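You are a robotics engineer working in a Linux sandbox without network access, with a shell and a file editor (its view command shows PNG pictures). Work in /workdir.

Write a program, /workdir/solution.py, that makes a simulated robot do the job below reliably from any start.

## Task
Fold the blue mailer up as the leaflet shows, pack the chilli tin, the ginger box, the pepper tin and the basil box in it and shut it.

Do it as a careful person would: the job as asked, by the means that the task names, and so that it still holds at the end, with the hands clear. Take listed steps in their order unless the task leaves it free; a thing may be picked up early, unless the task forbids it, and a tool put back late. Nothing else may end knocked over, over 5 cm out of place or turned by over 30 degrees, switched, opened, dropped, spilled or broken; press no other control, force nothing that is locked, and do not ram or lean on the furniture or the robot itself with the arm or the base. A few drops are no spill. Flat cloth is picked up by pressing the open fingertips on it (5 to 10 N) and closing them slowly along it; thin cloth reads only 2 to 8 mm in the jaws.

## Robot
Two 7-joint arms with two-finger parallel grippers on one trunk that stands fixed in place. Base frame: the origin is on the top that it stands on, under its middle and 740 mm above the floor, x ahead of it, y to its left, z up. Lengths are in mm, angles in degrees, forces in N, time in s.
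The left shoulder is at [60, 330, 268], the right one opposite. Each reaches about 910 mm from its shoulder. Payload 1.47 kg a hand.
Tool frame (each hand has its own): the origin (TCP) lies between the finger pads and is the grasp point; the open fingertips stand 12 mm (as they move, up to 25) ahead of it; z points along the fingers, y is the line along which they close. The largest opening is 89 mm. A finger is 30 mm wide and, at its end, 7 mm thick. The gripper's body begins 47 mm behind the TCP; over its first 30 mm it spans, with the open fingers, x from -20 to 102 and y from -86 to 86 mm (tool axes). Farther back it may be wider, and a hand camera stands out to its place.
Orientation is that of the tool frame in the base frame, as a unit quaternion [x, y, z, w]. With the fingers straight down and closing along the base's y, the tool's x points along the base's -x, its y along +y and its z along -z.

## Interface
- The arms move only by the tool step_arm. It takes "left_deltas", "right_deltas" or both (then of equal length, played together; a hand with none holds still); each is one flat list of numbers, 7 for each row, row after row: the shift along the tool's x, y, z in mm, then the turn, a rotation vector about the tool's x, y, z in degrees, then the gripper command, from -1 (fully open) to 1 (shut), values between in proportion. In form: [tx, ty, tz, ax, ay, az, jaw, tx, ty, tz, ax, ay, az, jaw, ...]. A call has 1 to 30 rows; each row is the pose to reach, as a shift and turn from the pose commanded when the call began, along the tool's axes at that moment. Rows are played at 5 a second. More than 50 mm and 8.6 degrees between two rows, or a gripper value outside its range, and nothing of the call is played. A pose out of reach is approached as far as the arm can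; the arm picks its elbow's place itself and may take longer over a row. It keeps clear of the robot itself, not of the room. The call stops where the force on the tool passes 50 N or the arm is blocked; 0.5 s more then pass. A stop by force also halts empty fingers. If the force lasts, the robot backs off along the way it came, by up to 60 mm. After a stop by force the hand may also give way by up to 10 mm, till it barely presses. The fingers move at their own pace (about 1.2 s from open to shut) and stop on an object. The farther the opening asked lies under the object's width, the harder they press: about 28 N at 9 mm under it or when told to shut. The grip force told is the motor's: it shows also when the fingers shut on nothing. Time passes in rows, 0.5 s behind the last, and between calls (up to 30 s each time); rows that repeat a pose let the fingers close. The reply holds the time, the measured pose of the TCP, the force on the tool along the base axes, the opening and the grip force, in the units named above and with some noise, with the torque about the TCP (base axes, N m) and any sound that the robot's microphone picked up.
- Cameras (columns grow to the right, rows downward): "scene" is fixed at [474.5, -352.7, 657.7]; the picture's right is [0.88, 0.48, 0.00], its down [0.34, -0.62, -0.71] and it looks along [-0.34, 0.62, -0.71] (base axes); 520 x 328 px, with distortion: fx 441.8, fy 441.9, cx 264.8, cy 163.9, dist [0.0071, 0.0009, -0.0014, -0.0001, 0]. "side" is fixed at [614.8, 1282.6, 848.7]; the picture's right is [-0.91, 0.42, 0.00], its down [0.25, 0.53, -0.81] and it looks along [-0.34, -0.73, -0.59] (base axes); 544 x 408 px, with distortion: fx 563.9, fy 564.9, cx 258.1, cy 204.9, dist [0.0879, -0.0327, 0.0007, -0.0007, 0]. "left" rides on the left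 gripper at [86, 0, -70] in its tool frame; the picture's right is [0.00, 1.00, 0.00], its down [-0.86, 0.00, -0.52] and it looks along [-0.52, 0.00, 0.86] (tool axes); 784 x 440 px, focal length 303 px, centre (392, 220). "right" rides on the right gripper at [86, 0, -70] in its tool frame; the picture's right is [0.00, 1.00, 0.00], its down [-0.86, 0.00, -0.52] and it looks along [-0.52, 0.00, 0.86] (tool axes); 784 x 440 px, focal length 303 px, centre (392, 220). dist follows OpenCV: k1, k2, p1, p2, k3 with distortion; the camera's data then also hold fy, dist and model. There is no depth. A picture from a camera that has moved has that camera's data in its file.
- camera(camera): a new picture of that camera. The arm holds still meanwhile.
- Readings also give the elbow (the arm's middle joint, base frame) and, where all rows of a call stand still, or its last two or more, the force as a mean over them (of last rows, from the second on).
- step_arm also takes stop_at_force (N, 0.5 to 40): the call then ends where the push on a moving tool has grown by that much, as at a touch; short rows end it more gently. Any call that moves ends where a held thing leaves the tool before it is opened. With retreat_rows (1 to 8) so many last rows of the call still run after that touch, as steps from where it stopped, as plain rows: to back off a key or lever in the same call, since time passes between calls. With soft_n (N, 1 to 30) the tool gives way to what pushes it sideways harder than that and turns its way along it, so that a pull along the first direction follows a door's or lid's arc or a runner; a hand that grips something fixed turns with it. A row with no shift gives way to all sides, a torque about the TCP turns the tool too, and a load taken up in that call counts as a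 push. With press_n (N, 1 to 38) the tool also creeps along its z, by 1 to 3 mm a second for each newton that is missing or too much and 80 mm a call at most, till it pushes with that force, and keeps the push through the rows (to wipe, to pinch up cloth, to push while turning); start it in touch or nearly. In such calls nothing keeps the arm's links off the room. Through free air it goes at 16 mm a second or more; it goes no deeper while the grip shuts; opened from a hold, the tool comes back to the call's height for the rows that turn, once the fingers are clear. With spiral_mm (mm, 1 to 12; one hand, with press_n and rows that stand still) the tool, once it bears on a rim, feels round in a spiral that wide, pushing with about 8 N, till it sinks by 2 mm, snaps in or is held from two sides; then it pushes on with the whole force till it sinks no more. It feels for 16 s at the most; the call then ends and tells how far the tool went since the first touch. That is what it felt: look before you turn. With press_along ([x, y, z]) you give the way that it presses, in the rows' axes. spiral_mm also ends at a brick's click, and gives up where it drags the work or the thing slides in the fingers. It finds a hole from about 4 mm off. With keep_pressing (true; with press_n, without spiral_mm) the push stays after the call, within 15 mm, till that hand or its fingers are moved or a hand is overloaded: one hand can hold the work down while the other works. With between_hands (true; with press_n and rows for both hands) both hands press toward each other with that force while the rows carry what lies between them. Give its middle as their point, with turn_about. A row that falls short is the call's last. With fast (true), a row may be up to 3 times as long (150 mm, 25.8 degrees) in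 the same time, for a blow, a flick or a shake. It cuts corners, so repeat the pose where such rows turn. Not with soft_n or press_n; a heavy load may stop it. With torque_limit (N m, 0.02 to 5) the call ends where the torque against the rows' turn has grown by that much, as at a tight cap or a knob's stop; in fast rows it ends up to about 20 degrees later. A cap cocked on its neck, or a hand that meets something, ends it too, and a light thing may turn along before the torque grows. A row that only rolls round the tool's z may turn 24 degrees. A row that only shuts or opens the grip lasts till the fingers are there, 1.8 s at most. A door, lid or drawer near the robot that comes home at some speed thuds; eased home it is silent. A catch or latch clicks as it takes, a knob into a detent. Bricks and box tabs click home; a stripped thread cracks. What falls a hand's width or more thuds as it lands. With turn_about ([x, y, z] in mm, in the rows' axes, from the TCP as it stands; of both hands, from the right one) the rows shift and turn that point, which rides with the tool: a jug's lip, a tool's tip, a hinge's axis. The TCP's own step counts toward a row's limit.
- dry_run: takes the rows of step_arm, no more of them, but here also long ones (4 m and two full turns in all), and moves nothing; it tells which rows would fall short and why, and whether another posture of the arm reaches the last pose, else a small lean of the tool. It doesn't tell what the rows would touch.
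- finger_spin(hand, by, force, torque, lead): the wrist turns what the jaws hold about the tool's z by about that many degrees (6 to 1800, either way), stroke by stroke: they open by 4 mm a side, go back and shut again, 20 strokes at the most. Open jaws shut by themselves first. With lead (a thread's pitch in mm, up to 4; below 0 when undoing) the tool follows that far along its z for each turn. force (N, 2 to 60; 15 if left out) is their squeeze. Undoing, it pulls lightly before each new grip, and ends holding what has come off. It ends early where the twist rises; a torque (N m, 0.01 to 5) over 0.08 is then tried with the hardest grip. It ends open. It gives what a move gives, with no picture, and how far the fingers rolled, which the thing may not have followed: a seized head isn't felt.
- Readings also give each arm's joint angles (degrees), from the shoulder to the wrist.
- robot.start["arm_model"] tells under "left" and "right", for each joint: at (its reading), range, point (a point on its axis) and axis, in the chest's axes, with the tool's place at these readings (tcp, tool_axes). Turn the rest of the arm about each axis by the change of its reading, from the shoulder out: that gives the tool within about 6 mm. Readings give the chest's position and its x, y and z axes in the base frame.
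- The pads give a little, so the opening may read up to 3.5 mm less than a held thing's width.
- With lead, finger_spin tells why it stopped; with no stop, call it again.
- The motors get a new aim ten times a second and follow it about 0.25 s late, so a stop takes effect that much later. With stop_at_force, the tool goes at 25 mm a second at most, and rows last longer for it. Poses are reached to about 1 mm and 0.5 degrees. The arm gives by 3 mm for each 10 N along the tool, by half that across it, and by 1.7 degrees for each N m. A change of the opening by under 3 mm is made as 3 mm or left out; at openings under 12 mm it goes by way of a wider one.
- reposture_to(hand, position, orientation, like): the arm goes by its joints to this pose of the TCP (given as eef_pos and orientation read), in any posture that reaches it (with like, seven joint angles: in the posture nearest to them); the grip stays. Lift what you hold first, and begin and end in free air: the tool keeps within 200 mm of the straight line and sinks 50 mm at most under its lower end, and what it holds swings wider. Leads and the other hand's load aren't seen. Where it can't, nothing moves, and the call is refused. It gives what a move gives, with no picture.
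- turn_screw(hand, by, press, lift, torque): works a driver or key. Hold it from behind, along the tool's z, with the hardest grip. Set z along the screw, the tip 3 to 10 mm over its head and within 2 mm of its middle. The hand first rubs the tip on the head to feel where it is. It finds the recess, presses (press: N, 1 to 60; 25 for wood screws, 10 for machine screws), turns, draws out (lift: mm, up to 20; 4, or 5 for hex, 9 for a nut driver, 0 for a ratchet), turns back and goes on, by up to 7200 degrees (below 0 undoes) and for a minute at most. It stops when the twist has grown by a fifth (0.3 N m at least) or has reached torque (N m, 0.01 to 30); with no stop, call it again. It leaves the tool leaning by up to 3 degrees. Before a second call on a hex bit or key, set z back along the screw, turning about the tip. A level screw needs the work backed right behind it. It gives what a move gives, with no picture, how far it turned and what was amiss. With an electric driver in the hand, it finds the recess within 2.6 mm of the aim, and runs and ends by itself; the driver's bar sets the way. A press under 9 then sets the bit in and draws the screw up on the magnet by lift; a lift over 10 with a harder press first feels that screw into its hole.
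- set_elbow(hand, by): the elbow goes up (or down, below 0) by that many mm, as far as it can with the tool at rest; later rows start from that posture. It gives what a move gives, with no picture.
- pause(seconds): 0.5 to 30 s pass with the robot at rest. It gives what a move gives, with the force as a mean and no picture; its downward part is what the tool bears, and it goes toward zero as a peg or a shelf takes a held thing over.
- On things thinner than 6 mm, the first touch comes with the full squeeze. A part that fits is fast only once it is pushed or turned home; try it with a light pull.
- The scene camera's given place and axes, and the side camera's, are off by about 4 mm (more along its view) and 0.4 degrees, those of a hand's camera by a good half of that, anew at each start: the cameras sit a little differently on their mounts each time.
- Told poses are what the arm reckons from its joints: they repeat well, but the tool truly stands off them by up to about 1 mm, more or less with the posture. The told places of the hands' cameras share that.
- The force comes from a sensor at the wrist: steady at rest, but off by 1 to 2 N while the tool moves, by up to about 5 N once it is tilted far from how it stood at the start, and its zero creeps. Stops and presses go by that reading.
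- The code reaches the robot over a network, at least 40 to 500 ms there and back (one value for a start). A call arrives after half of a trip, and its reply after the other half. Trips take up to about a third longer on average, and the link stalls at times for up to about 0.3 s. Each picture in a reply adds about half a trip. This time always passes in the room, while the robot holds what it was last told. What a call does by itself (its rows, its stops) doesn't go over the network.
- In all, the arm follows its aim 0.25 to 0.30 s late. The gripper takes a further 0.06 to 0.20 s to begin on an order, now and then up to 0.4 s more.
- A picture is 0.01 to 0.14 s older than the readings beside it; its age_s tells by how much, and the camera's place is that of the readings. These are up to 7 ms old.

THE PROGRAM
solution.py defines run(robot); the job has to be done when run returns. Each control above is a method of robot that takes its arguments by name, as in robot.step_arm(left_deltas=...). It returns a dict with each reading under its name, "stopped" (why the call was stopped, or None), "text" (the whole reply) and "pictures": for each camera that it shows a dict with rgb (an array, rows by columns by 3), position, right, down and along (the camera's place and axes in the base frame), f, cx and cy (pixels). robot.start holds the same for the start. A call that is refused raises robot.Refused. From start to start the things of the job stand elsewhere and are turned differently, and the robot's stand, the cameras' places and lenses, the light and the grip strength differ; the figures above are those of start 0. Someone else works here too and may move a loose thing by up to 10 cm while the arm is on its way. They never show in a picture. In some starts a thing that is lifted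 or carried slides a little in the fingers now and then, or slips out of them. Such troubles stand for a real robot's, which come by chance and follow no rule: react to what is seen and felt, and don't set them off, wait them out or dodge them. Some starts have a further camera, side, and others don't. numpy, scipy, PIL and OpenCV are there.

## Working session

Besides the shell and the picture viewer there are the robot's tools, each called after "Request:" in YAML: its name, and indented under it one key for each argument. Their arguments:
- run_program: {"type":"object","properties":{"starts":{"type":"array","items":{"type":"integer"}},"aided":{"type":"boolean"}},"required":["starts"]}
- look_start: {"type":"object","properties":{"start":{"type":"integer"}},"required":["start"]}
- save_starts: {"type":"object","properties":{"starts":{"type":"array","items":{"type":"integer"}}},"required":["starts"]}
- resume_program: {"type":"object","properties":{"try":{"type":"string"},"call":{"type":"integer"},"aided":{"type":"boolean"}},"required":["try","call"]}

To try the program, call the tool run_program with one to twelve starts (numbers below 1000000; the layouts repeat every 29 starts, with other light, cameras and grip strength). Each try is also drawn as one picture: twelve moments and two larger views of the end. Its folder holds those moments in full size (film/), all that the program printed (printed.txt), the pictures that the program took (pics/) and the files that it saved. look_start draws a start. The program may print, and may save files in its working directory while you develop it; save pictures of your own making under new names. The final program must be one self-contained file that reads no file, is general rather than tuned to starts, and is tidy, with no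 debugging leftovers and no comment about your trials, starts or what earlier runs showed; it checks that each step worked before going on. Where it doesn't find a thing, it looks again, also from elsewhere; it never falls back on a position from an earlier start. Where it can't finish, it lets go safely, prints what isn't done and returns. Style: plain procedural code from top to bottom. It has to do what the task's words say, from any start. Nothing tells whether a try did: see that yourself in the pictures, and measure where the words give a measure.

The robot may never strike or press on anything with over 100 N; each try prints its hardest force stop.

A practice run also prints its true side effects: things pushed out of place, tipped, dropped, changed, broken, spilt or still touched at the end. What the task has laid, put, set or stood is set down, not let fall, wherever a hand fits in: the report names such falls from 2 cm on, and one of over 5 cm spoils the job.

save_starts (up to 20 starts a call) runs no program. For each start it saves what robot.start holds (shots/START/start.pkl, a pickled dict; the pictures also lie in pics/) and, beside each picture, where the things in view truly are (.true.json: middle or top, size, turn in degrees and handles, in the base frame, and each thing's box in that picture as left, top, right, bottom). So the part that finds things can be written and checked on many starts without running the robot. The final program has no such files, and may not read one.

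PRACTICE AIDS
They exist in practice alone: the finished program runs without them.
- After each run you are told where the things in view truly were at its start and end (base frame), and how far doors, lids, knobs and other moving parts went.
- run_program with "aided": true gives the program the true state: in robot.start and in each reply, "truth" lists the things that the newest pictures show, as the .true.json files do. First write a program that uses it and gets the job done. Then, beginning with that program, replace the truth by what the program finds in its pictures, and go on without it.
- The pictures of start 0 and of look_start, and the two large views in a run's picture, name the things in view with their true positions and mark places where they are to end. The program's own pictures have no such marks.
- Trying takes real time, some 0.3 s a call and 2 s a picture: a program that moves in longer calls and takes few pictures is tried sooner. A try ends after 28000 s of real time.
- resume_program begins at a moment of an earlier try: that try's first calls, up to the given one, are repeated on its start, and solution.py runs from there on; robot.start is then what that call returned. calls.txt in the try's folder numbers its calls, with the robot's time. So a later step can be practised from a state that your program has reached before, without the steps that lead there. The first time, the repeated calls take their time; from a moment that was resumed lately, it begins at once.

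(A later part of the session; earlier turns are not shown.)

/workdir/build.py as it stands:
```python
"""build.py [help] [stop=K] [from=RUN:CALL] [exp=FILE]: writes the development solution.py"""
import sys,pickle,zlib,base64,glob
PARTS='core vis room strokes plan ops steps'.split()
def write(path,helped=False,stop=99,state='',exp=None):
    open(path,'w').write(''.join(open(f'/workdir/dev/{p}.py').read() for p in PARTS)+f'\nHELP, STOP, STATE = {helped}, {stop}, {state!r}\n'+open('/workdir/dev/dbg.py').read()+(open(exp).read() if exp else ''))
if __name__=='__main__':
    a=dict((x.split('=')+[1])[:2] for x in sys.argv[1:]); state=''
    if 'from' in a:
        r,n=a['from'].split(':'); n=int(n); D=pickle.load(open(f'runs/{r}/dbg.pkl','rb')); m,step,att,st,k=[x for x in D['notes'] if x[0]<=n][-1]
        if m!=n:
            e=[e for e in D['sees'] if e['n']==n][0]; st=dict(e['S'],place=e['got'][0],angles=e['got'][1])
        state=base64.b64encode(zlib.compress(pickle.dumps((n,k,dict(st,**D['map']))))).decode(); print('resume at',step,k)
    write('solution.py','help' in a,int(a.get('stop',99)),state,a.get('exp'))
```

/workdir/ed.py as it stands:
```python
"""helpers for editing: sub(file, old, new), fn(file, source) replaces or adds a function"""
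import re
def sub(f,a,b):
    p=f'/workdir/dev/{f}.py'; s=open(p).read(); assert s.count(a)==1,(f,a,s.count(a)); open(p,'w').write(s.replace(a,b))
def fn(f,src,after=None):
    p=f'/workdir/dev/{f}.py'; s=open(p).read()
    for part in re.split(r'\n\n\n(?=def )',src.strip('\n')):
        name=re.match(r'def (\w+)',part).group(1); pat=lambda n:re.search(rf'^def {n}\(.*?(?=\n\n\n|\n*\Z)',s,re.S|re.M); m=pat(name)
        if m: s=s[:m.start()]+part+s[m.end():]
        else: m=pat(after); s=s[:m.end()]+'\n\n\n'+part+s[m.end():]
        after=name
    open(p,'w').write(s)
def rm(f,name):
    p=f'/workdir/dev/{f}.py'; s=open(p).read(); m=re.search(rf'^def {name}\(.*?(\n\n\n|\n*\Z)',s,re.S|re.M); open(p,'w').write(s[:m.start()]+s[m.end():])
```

View /tmp/m.png

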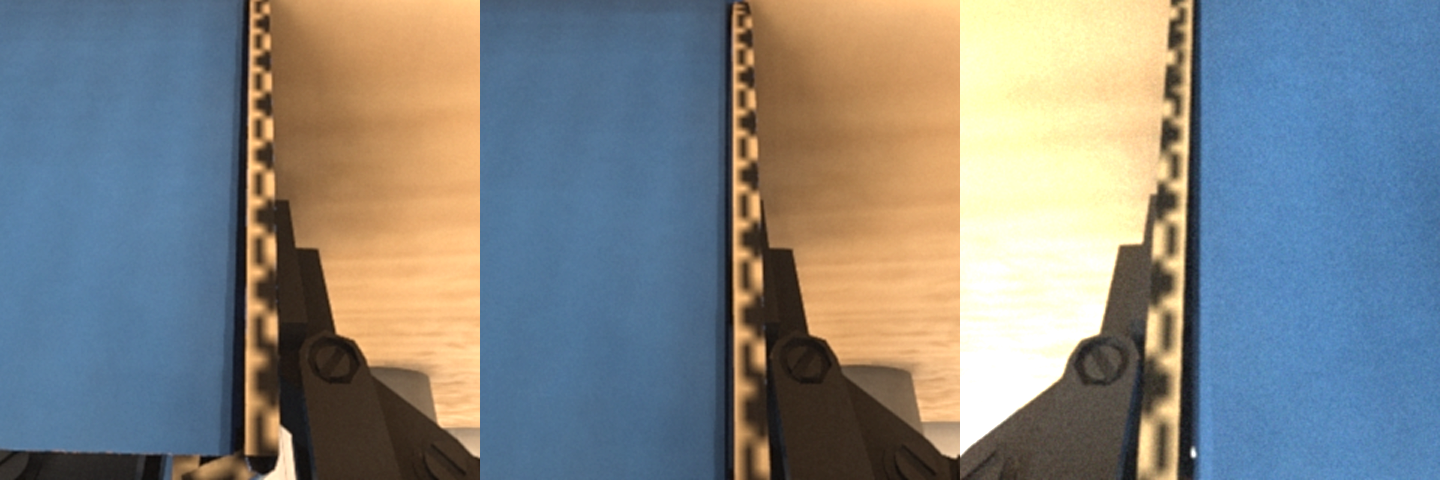

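```bash
cd /workdir && wc dev/*.py build.py ed.py && cat dev/core.py
```

```text
     6     13    285 dev/c1.py
     8     22    368 dev/c2.py
    11     37    793 dev/c3.py
    91    339   6563 dev/chk.py
   310   1997  14764 dev/core.py
    81    819   6464 dev/dbg.py
    74    512   4590 dev/dbg_old.py
    28    122   1686 dev/dry.py
    19     26    755 dev/e1.py
    26     42   1139 dev/e2.py
    15     26    646 dev/e3.py
    32     61   1176 dev/e4.py
    52     94   2085 dev/e5.py
    43     73   1516 dev/e6.py
    60    130   2475 dev/e7.py
    48     99   1876 dev/e8.py
    30     89   1919 dev/e9.py
    11     28    407 dev/g.py
    60    235   4742 dev/h.py
    15     40    738 dev/k0.py
    10     41    579 dev/k1.py
     8     24    420 dev/k2.py
   121    381   5752 dev/lib0.py
    40    121   2294 dev/m1.py
    21    118   1230 dev/m10.py
    16     52   1081 dev/m11.py
    10     21    413 dev/m2.py
    44    139   2657 dev/m3.py
     9     24    561 dev/m4.py
    48    180   3489 dev/m5.py
    20     61   1297 dev/m6.py
     4     23    301 dev/m7.py
     4     26    348 dev/m8.py
     6     30    568 dev/m9.py
    15     67   1255 dev/mapview.py
    28    123   1909 dev/mock.py
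   384   2264  17917 dev/ops.py
   227   1501  10492 dev/ops_old.py
   321   2143  14937 dev/ops_v2.py
   168   1410  10346 dev/plan.py
    68    484   3916 dev/room.py
   421   2185  18106 dev/steps.py
   206   1584  10140 dev/strokes.py
    12     32    636 dev/top.py
   230   1713  13196 dev/vis.py
    24     77   1553 dev/viz.py
    12     60    493 dev/x1.py
     8     30    216 dev/x2.py
    13     73   1031 build.py
    14     52    837 ed.py
  3532  19843 182957 total
"""Fold the blue mailer, pack the four spices in it and shut it."""
import heapq

import cv2
import numpy as np
from scipy.ndimage import distance_transform_edt
from scipy.spatial.transform import Rotation

HANDS = ('left', 'right')
OTHER = {'left': 'right', 'right': 'left'}
UP = np.array([0.0, 0.0, 1.0])
OPEN = 88.8
S = {}


class Failed(Exception):
    """A step that could not be done."""


def require(condition, trouble):
    if not condition:
        raise Failed(trouble)


# ---------------------------------------------------------------- geometry

def unit(v):
    v = np.asarray(v, float)
    return v / np.maximum(np.linalg.norm(v, axis=-1, keepdims=True), 1e-9)


def sin(degrees):
    return np.sin(np.radians(degrees))


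def cos(degrees):
    return np.cos(np.radians(degrees))


def heading(v):
    return np.degrees(np.arctan2(v[..., 1], v[..., 0]))


def wrap(degrees):
    return (degrees + 180) % 360 - 180


def turn(axis, degrees):
    return cv2.Rodrigues(unit(axis) * np.radians(degrees))[0]


def steps(first, last, most):
    return np.linspace(first, last, int(np.ceil(abs(last - first) / most)) + 1)


def to_world(place, points):
    """Points in the mailer's frame, given its place (x, y, yaw), in the base frame."""
    return np.asarray(points, float) @ turn(UP, place[2]).T + [place[0], place[1], 0]


def to_mailer(place, points):
    return (np.asarray(points, float) - [place[0], place[1], 0]) @ turn(UP, place[2])


def points_at(places, points):
    """Points of the mailer's frame in the base frame, for each of many places."""
    c, s = cos(places[:, 2:3]), sin(places[:, 2:3])
    return np.dstack([places[:, :1] + c * points[:, 0] - s * points[:, 1], places[:, 1:2] + s * points[:, 0] + c * points[:, 1],
                      0 * c + points[:, 2]])


def placed(place, pose):
    return to_world(place, pose[0]), turn(UP, place[2]) @ pose[1], pose[2]


def tip_length(jaw):
    """How far the fingertips stand ahead of the TCP."""
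    return np.interp(jaw, [0, 10, 20, 35, 50, 65, 78, OPEN], [25.0, 25.8, 26.2, 25.3, 23.8, 21.1, 16.9, 13.1])


def fingers(tip, camera, jaw=0.0, lean=(0, 0)):
    """The pose (TCP, axes, opening) with the fingertips at tip, pointing down.

    camera is the heading of the hand's camera; lean tilts the wrist by that many degrees along x and y.
    """
    axes = turn([-lean[1], lean[0], 0], np.hypot(*lean)) @ turn(UP, camera) @ np.diag([1.0, -1.0, -1.0])
    return np.asarray(tip, float) - tip_length(jaw) * axes[:, 2], axes, jaw


def touching(point, toward, camera, lean=(0, 0)):
    """The pose whose shut fingers reach point with the side that faces toward."""
    tcp, axes, jaw = fingers(point, camera, 0.0, lean)
    return tcp - axes @ (np.round(toward @ axes) * [15, 7, 0]), axes, jaw


def shifted(pose, by, jaw=None):
    return pose[0] + by, pose[1], pose[2] if jaw is None else jaw


def distance(pose, other):
    """How far two poses are apart, a degree counting as about three quarters of a millimetre."""
    return np.linalg.norm(pose[0] - other[0]) + 30 * np.linalg.norm(pose[1] - other[1])


def at_height(pose, z):
    return shifted(pose, UP * (z - pose[0][2]))


# ---------------------------------------------------------------- the blank
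# The mailer's frame: origin in the middle of its floor, u to its right, v toward the lid.
# Each panel: its parent, a point of its crease, the way it extends, and its outline when flat.

PANELS = {
    'floor': (None, (0, 0), (0, 1), [(-103.2, -61.5), (103.2, -61.5), (103.2, 61.5), (-103.2, 61.5)]),
    'front': ('floor', (0, -61.5), (0, -1), [(-100, -61.5), (-100, -124), (-10.5, -124), (-7.4, -116.6), (0, -113.5),
                                             (7.4, -116.6), (10.5, -124), (100, -124), (100, -61.5)]),
    'back': ('floor', (0, 61.5), (0, 1), [(100, 61.5), (100, 124.4), (-100, 124.4), (-100, 61.5)]),
    'lid': ('back', (0, 124.4), (0, 1), [(92, 124.4), (92, 244), (-92, 244), (-92, 124.4)]),
    'flap': ('lid', (0, 244), (0, 1), [(87, 244), (87, 282), (81, 295), (68, 300.5), (-68, 300.5), (-81, 295),
                                       (-87, 282), (-87, 244)]),
}
SIDES = {1: 'right', -1: 'left'}
EAR = [(100, 65), (153, 65), (156.5, 68), (156.5, 106.5), (132, 120), (100, 122)]
WING = [(92, 128), (100, 128), (110, 134), (124, 147), (136, 163), (145.5, 177), (145.5, 218), (92, 237)]
for _s, _side in SIDES.items():
    for _name, _parent, _outline in (
            ('front ear', 'front', [(u, -v) for u, v in EAR[::-1]]),
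            ('back ear', 'back', EAR),
            ('wing', 'lid', WING),
            ('outer', 'floor', [(103.2, -62.5), (166.4, -62.5), (166.4, 62.5), (103.2, 62.5)]),
            ('top', _side + ' outer', [(166.4, -59), (173.1, -59), (173.1, 59), (166.4, 59)]),
            ('inner', _side + ' top', [(173.1, -58.5), (234, -55.5), (234, 55.5), (173.1, 58.5)])):
        PANELS[_side + ' ' + _name] = (_parent, (_s * _outline[0][0], 0), (_s, 0), [(_s * u, v) for u, v in _outline][::_s])


def grid_on(outline):
    """Points some 25 mm apart that cover a flat panel."""
    low, high = np.min(outline, 0), np.max(outline, 0)
    return np.array([(u, v, 1.5) for u in steps(low[0], high[0], 25) for v in steps(low[1], high[1], 25)
                     if cv2.pointPolygonTest(np.float32(outline), (u, v), True) > -8])


GRIDS = {name: grid_on(panel[3]) for name, panel in PANELS.items()}


def panel_frames(angles):
    """For each panel the turn and shift that carry its flat points to their folded places."""
    frames = {None: (np.eye(3), np.zeros(3))}
    for name, (parent, crease, way, _) in PANELS.items():
        fold = turn([way[1], -way[0], 0], angles.get(name, 0.0))
        pivot = np.array([crease[0], crease[1], 1.5])
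        axes, shift = frames[parent]
        frames[name] = axes @ fold, shift + axes @ (pivot - fold @ pivot)
    return frames


def on_panel(angles, name, u, v, z=1.5):
    axes, shift = panel_frames(angles)[name]
    return axes @ [u, v, z] + shift


# ---------------------------------------------------------------- the arms

UPPER_ARM, FOREARM, FOREARM_KINK, WRIST_BEHIND, WRIST_ASIDE = 297.7, 351.2, 12.75, 246.7, 76.0
# Balls (x, y, z, radius) that cover the hand, in its tool frame, and the stand's pole, in the base frame.
HAND_BALLS = np.array([[0, 7, 8, 17], [0, -7, 8, 17], [0, 30, -42, 23], [0, -30, -42, 23], [2, 21, -72, 34],
                       [2, -21, -72, 34], [0, 15, -115, 39], [0, -15, -115, 39], [-38, 0, -100, 26], [94, 0, -80, 25],
                       [60, 0, -108, 18], [0, 0, -165, 50], [0, 0, -215, 48], [0, 0, -255, 50]], float)
JAW_SHARE = np.r_[0.5, -0.5, 0.4, -0.4, np.zeros(10)]
POLE_BALLS = np.array([[0, 0, 20, 55], [35, 0, 90, 45], [-30, 0, 100, 55], [-90, 0, 90, 45], [-40, 0, 190, 40],
                       [-55, 0, 260, 40], [-70, 0, 330, 40], [-85, 0, 400, 40], [-100, 0, 470, 40], [-115, 0, 540, 40]], float)


def posture(hand, tcp, axes):
    """Elbow, wrist, joint angles and spare reach for tool poses (arrays), with the elbow straight up."""
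    shoulder, z = S['shoulder'][hand], axes[..., 2]
    aside = unit((shoulder - tcp + WRIST_BEHIND * z) * [1, 1, 0])
    for _ in range(8):
        wrist = tcp - WRIST_BEHIND * z + WRIST_ASIDE * aside
        line = wrist - shoulder
        span, out = np.linalg.norm(line, axis=-1), unit(line * [1, 1, 0])
        d = np.clip(span, 60, UPPER_ARM + FOREARM - 0.1)
        slope = np.degrees(np.arcsin(line[..., 2] / span))
        rise = slope + np.degrees(np.arccos((d * d + UPPER_ARM ** 2 - FOREARM ** 2) / (2 * d * UPPER_ARM)))
        dip = slope - np.degrees(np.arccos((d * d + FOREARM ** 2 - UPPER_ARM ** 2) / (2 * d * FOREARM))) - FOREARM_KINK
        forearm = out * cos(dip)[..., None] + UP * sin(dip)[..., None]
        toward = forearm + 0.5 * out
        aside = unit(0.4 * aside + unit(z * np.sum(toward * z, -1, keepdims=True) - toward))
    elbow = shoulder + UPPER_ARM * (out * cos(rise)[..., None] + UP * sin(rise)[..., None])
    plane, pitch_axis = np.cross(UP, out), np.cross(z, aside)
    twist = np.degrees(np.arctan2(np.sum(np.cross(plane, pitch_axis) * forearm, -1), np.sum(plane * pitch_axis, -1)))
    roll = np.degrees(np.arctan2(np.sum(aside * axes[..., 1], -1), -np.sum(aside * axes[..., 0], -1)))
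    pitch = np.degrees(np.arctan2(-np.sum(forearm * aside, -1), np.sum(forearm * z, -1)))
    way = -1 if hand == 'left' else 1
    joints = np.stack([way * heading(out), 79.85 - rise, 0 * rise, 10.15 + rise - dip, way * twist,
                       pitch, way * roll], -1)
    return elbow, wrist, joints, UPPER_ARM + FOREARM - span


def gap(balls, others):
    """The least distance between two sets of balls."""
    a, b = balls[..., :, None, :], others[..., None, :, :]
    return (np.sqrt(sum((a[..., k] - b[..., k]) ** 2 for k in range(3))) - a[..., 3] - b[..., 3]).min((-1, -2))


def stacked(poses):
    return tuple(np.array([pose[k] for pose in poses], float) for k in range(3))


def arm_room(hand, tcp, axes, jaw):
    """For poses (arrays) in the base frame: balls that cover hand and forearm, the room (mm) left to the arm, and its roll."""
    elbow, wrist, joints, reach = posture(hand, tcp, axes)
    local = HAND_BALLS[:, :3] + np.multiply.outer(jaw, JAW_SHARE)[..., None] * [0, 1, 0]
    forearm = wrist[..., None, :] + (elbow - wrist)[..., None, :] * np.array([0, 0.22, 0.45, 0.7, 1.0])[:, None]
    centres = np.concatenate([local @ axes.swapaxes(-1, -2) + tcp[..., None, :], forearm], -2)
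    balls = np.float32(np.concatenate([centres, 0 * centres[..., :1] + np.r_[HAND_BALLS[:, 3], [68] * 5][:, None]], -1))
    j1, j2, _, j4, j5, j6, j7 = np.moveaxis(joints, -1, 0)
    room = np.min([reach - 15, 160 - abs(j1), 3 * (j2 + 38), 3 * (174 - j4), 135 - abs(j5), 2 * (j6 + 8), 2 * (150 - j6), 175 - abs(j7),
                   gap(balls[..., :-3, :], S['stand'][hand]), (mapped('clear', balls) - balls[..., 3]).min(-1),
                   mapped('table', tcp) + 10 * np.maximum(tcp[..., 2] - 29, 0)], 0)
    return balls, room, j7


# ---------------------------------------------------------------- moving

def begin(robot):
    S.clear()
    S.update(robot=robot, reply=robot.start, aim={}, hold=dict.fromkeys(HANDS), angles=dict.fromkeys(PANELS, 0.0), shoulder={},
             spices={}, packed=[], waiting=None, clicks=0, ample=AMPLE, clear=np.full((1, 1, 1), 999.0), table=np.full((1, 1, 1), 999.0),
             mounts={name: np.zeros(6) for name in robot.start['pictures']}, casts=dict.fromkeys(robot.start['pictures'], 0.0))
    for hand in HANDS:
        S['shoulder'][hand] = np.add(robot.start['chest position'], robot.start['arm_model'][hand]['point'][0])
        S['aim'][hand] = measured(hand)
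    S['stand'] = {hand: np.vstack([POLE_BALLS] + [[p[0], p[1], z, 105 if own == OTHER.get(hand) and z > 200 else 68]
                                                  for own, p in S['shoulder'].items() for z in (20, 80, 140, 210, 280)])
                  for hand in HANDS + (None,)}


def measured(hand):
    reply = S['reply']
    return (np.array(reply[hand + '_eef_pos'], float), Rotation.from_quat(reply[hand + '_orientation']).as_matrix(),
            reply[hand + '_opening'])


def force(hand):
    return np.array(S['reply'][hand + '_contact_force'], float)


def resync(hand):
    """In free air, take the measured pose for the commanded one where the two have come apart."""
    (tcp, axes, jaw), (true_tcp, true_axes, _) = S['aim'][hand], measured(hand)
    if np.linalg.norm(true_tcp - tcp) > 1.4:
        tcp = true_tcp
    if np.degrees(Rotation.from_matrix(axes.T @ true_axes).magnitude()) > 0.7:
        axes = true_axes
    S['aim'][hand] = tcp, axes, jaw


def between(a, b, mm, degrees):
    """Poses from a (left out) to b in even steps."""
    spin = Rotation.from_matrix(a[1].T @ b[1]).as_rotvec()
    count = max(1, int(np.ceil(max(np.linalg.norm(b[0] - a[0]) / mm, np.degrees(np.linalg.norm(spin)) / degrees))))
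    return [(a[0] + (b[0] - a[0]) * k / count, a[1] @ cv2.Rodrigues(spin * k / count)[0], b[2]) for k in range(1, count + 1)]


def move(hand, poses, mm=45, degrees=8, patience=8, **options):
    """Move a hand through poses of the base frame. Returns why it was stopped, or None."""
    path = []
    for pose in poses:
        path += between(path[-1] if path else S['aim'][hand], pose, mm, degrees)
    while path:
        played, path = [S['aim'][hand]] + path[:30], path[30:]
        tcp, axes, _ = played[0]
        rows = [np.r_[axes.T @ (p - tcp), np.degrees(Rotation.from_matrix(axes.T @ r).as_rotvec()), np.clip(1 - 2 * jaw / OPEN, -1, 1)]
                for p, r, jaw in played[1:]]
        S['reply'] = S['robot'].step_arm(**{hand + '_deltas': np.ravel(rows).tolist()}, **options)
        stopped, S['aim'][hand] = S['reply']['stopped'], played[-1]
        S['clicks'] += S['reply']['text'].count('click')
        if stopped:
            line = [(row, pose) for row in range(1, len(played)) for pose in between(played[row - 1], played[row], 0.3, 0.5)]
            row, nearest = min(line, key=lambda entry: distance(entry[1], measured(hand)))
            S['aim'][hand] = nearest if "row's line" in stopped else measured(hand)[:2] + nearest[2:]
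            if 'held thing' in stopped and patience > 0 and not S['hold'][hand]:
                return move(hand, played[row:] + path, mm, degrees, patience - 1, **options)
            if 'blocked' in stopped and patience > 0 and np.linalg.norm(force(hand)) < 8:
                return move(hand, played[row:] + path, mm / 2, degrees / 2, patience - 4, **options)
            return stopped
    return None


def polar(hand, pose):
    """A pose as radius, bearing and height about the shoulder, lean, and roll from straight outward."""
    line, axes = pose[0] - S['shoulder'][hand], pose[1]
    lean = unit(np.cross(-UP, axes[:, 2])) * np.arccos(np.clip(-axes[2, 2], -1, 1))
    roll = wrap(heading(cv2.Rodrigues(-lean)[0] @ axes[:, 0]) - heading(line))
    return np.array([np.hypot(line[0], line[1]), heading(line), line[2], lean[0], lean[1], roll])


def from_polar(hand, q, jaw):
    axes = cv2.Rodrigues(np.array([q[3], q[4], 0.0]))[0] @ turn(UP, q[1] + q[5]) @ np.diag([1.0, -1.0, -1.0])
    return S['shoulder'][hand] + turn(UP, q[1]) @ [q[0], 0, q[2]], axes, jaw


def arc(hand, start, end, mm):
    """Poses round the shoulder from start to end, which keep the wrist within its roll range."""
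    a, b = polar(hand, start), polar(hand, end)
    change = abs(b - a)
    length = np.linalg.norm([change[0], np.radians(change[1]) * max(a[0], b[0]), change[2]])
    count = int(max(length / mm, (abs(b[1] + b[5] - a[1] - a[5]) + np.degrees(change[3] + change[4])) / 18)) + 1
    return [from_polar(hand, a + (b - a) * k / count, end[2]) for k in range(1, count + 1)]
```

```bash
cd /workdir && cat dev/strokes.py
```

```text
# ---------------------------------------------------------------- strokes and holds, in the mailer's frame

def floor_holds(us, vs, cameras=(0, 90, 180, 270)):
    return [fingers([u, v, 3], camera) for u in us for v in vs for camera in cameras]


def leaning_holds(spots, lean=15):
    """Shut fingers that press on the card with a corner. Each spot is u, v and the heading toward which the hand leans."""
    return [fingers([u - 15 * cos(way), v - 15 * sin(way), 3 + 15 * sin(lean)], way + half, 0.0, (lean * cos(way), lean * sin(way)))
            for u, v, way in spots for half in (0, 180)]


def front_grips(us=(-72, -40, 40, 72)):
    return [fingers([u, -61.5, 30], camera) for u in us for camera in (0, 180)]


def spread(grip, jaw):
    """A grip on the front wall, opened outward: the inner finger stays near the wall's foot."""
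    return shifted(grip, [0, min(0, 8 - jaw / 2), tip_length(jaw) - tip_length(0)], jaw)


def raising(crease, way, length, camera, angles, below=18, leans=0):
    """Poses in which the fingers' narrow side carries the free edge of a panel round its crease; the hand may lean outward."""
    way, poses = np.array([way[0], way[1], 0.0]), []
    for angle, radius, lean in np.broadcast(angles, length, leans):
        along, out, finger = (way * cos(a) + UP * sin(a) for a in (angle, angle - 90, max(angle, 90 - lean)))
        point = np.array([crease[0], crease[1], 1.5]) + 1.5 * out + radius * along - below * finger
        poses.append(touching([point[0], point[1], max(point[2], 1)], -way, camera, lean * way[:2]))
    return poses


def front_lift(last=146):
    angles = np.r_[0, steps(18, last, 6)]
    strokes = [raising((u, -61.5), (0, -1), np.interp(angles, [0, 18, 66, 120], [62.5, 58.5, 62.5, 69]), camera, angles,
                       leans=np.interp(angles, [30, 130], [0, 26])) for u in (-28, 28) for camera in (90, 270)]
    holds = floor_holds((-45, 0, 45), (44,), (0, 180)) + floor_holds((-45, 0, 45), (40,), (90,))
    return [strokes], holds, ['front', 'left front ear', 'right front ear']


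def back_crease(grips):
    strokes = [[shifted(grip, [0, 123 * (1 - cos(a)), 123 * sin(a)], 0.0) for a in steps(0, 72, 6)] for grip in grips]
    holds = leaning_holds([(s * u, 108, 90 - s * way) for s in SIDES for u, way in ((30, 0), (70, 45), (80, 75))])
    return [strokes], floor_holds((-70, 0, 70), (103,), (0, 90, 180)) + holds[::2], list(PANELS)


def back_fold(last=147):
    strokes = [raising((u, 61.5), (0, 1), 239, camera, steps(22, last, 6), 30) for u in (-50, 0, 50) for camera in (90, 270)]
    return [strokes], floor_holds((214,), (0,), (0,)) + floor_holds((-214,), (0,), (180,)), ['flap', 'left wing', 'right wing']


def ear_strokes(s, end, last=156):
    """end is -1 for the front ear and 1 for the back one, where the hand leans out from under the lid."""
    strokes = []
    for camera in [90 - 90 * s] + ([270 + 45 * s, 270] if end < 0 else []):
        stroke, axes = [], turn(UP, camera)
        for angle in steps(0, last, 8):
            along, out = np.array([s * cos(angle), -end * sin(angle), 0]), np.array([s * sin(angle), end * cos(angle), 0])
            lean = (s * np.interp(angle, [65, 115], [30, 0]), -np.interp(angle, [20, 90, 146], [0, 10, 18])) if end > 0 else (0, 0)
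            corner = axes @ ([15, 12, 0] * np.tanh((4 * out + along * (angle < 20)) @ axes))
            stroke.append(fingers([s * 100, end * 62.5 + 1, 22] + 41 * along + 1.5 * out + corner, camera, 0.0, lean))
        lead = [[s * 35, 32, 0], [0, 25, 0]] if end > 0 else [[0, -14, 0]]
        strokes.append([shifted(stroke[0], by) for by in lead] + stroke)
    return strokes


def strip_strokes(s):
    """The shut fingers raise the side strip and lay its end over."""
    strokes = []
    for camera in (0, 180):
        stroke = []
        for angle in np.r_[0, steps(6, 96, 5)]:
            stroke += raising((s * 103.2, -10), (s, 0), np.interp(angle, [0, 6, 30, 70], [130.8, 127, 120, 122]), camera, [angle],
                              np.interp(angle, [25, 70], [11, 22]))
        strokes.append(stroke + [fingers([s * (115 - 44 * sin(a)), -10, 70 + 38 * cos(a)], camera) for a in steps(24, 84, 12)])
    return strokes


def straddling(s, inner, outer, z, rock=0):
    """Fingers on either side of a side wall. The hand leans forward, so that its palm can reach the wall's rim."""
    return fingers([s * (inner + outer) / 2, 14, z], 270, outer - inner, (s * rock, -26))


def roll_strokes(s):
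    """The inner finger strokes the raised strip down over the ears, the outer one keeps the outer wall upright."""
    tips = [(188, 242, 90), (150, 204, 94), (110, 164, 100), (90, 144, 98), (78, 128, 91), (73, 122, 82), (71, 118, 72), (68, 112, 63),
            (66, 107, 54), (69, 106, 44), (72, 106, 34), (74, 106, 21), (80, 106, 21), (86, 106, 21), (92, 106, 21), (99, 99, 21)]
    return [[straddling(s, *tip) for tip in tips]]


def catch_stroke(s):
    """The fingers gather up a side wall that has sprung back half rolled."""
    return [straddling(s, *tip) for tip in ((98, 176, 125, 30), (98, 176, 90, 30), (98, 176, 62, 30), (80, 158, 62, 30), (42, 118, 70, 30),
                                            (55, 113, 70, 20), (64, 112, 67, 8))]


def brace_strokes(s):
    """The rear fingertip draws a back ear down, and so the back wall up, till the front fingertip is on the front ear."""
    points = [[s * 102, 45 + radius * cos(angle + 40), 0.9 + radius * sin(angle + 40)]
              for angle, radius in ((70, 80), (70, 71), (70, 68), (71, 66.5), (75, 66.5), (80, 66.5), (85, 66.5), (88, 66.5))]
    return [[fingers(point, camera, 20, (0, -2)) for point in points] for camera in (0, 180)]


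def flap_grips(us=(-64, 64)):
    return [fingers([u, 64, 193], camera) for u in us for camera in (0, 180)]


def wing_strokes(s, last=146):
    strokes = []
    for camera in (270 + 40 * s, 270 + 85 * s):
        stroke, axes = [], turn(UP, camera)
        for angle in steps(0, last, 8):
            along, out = np.array([s * cos(angle), -sin(angle), 0]), np.array([s * sin(angle), cos(angle), 0])
            lean = s * np.interp(angle, [60, 120], [16, 4]), -np.interp(angle, [20, 90, 140], [0, 10, 18])
            corner = axes @ ([15, 10, 0] * np.tanh((4 * out + along * (angle < 20)) @ axes))
            stroke.append(fingers([s * 92, 63, 132] + 41 * along + 1.5 * out + corner, camera, 0.0, lean))
        strokes.append([shifted(stroke[0], by) for by in ([s * 20, 25, 0], [0, 18, 0])] + stroke)
    return strokes


def tipped(grip, angle):
    """A grip on the upright flap, tipped forward about its crease."""
    fold, crease = turn([1, 0, 0], angle), np.array([0, 64, 184.5])
    return crease + fold @ (grip[0] - crease), fold @ grip[1], grip[2]


def flap_strokes(angles, last=126):
    """The ends of the shut fingers lead the flap's edge down round its crease."""
    points = [on_panel(dict(angles, flap=angle), 'flap', 0, 300.5 - 15 * (angle > 90), 0) - [0, 15 * (angle > 90), 0]
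              for angle in steps(angles['flap'], last, 6)]
    return [[fingers(point + [u, 0, 0], camera) for point in points] for u in (-15, 15) for camera in (90, 270)]


def rim_holds():
    """Shut fingertips on top of a side wall, clear of the lid."""
    return [fingers([s * 113, -22, 62], 90 - 90 * s, 0.0, (s * 14, 0)) for s in SIDES]


def astride(u, camera, lid, flap, lean=0, slack=0):
    """Open fingers astride the flap's crease: the front fingertip on the flap, the rear one on the lid."""
    angles, across = dict(back=89, lid=lid, flap=flap), np.array([0, cos(lean), sin(lean)])
    front, normal = on_panel(angles, 'flap', u, 286, 0), panel_frames(angles)['lid'][0][:, 2]
    jaw = (on_panel(angles, 'lid', u, 200, 0) - front) @ normal / (across @ normal) + slack
    return fingers(front + across * jaw / 2, camera, jaw, (0, -lean))


def shut_strokes(angles, flap=115):
    """Astride the crease, the fingers fold the flap under and lead it in behind the front wall."""
    first = angles['back'] + angles['lid'] - 89
    states = [(first, angle, 0, 14) for angle in steps(angles['flap'] - 10, flap, 8)]
    states += [(lid, flap, max(0, lid - 46), np.interp(lid, [first, 10], [14, 0])) for lid in steps(first, 67, 4)]
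    strokes = []
    for camera in (0, 180):
        stroke = [astride(0, camera, *state) for state in states]
        strokes.append(stroke + [fingers([0, -62 + stroke[-1][2] / 2, 70], camera, stroke[-1][2])])
    return strokes


SLOTS = {'chilli tin': (25, 31, 0), 'ginger box': (-36.5, 31, 5), 'pepper tin': (25, -25, 0), 'basil box': (-36.5, -25, 5)}


def spice_grip(length):
    """The grip across a spice's length, in a frame under its middle; the hand leans away from the lid."""
    return fingers([0, -6, 11], 270, length, (0, -9))


def slot(u, v, tilt, length):
    """That grip at a place on the mailer's floor, tilted about the spice's right end to clear the left wall."""
    tcp, axes, jaw = spice_grip(length)
    tip, end = turn([0, 1, 0], tilt), np.array([length / 2, 0, 0])
    return tip @ (tcp - end) + end + [u, v, 3], tip @ axes, jaw


def nudge(v, us=(-30, -20, -12, -5, 2, 7, 9.5, 9.5, 2)):
    """The shut fingers push a tin along to the right wall."""
    return [fingers([u, v, 18], 270, 0.0, (0, -9)) for u in us]


def ear_fold(s):
    return [ear_strokes(s, 1), ear_strokes(s, -1)], front_grips((-72 * s, -40 * s)), []


def strip_lift(s):
    return [strip_strokes(s)], front_grips((-72 * s, -40 * s)), [SIDES[s] + ' inner']


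def first_wall(s):
    return [[[grip] for grip in front_grips((72 * s, 40 * s))], roll_strokes(s)], [stroke[-1] for stroke in brace_strokes(-s)], []


def second_wall(s):
    return [roll_strokes(s)], front_grips((-72 * s, -40 * s)), []


def packing():
    return [[[slot(*SLOTS[name], SPICES[name][0]) for name in SPICES]]], [], []


def wing_fold(s):
    return [wing_strokes(s)], flap_grips((-64 * s,)), []


def closing():
    return [[[tipped(grip, angle) for angle in steps(0, 50, 6)] for grip in flap_grips((-64, 0, 64))],
            flap_strokes(dict(back=89, flap=24)), shut_strokes(dict(back=89, lid=0, flap=69))], rim_holds(), []
```

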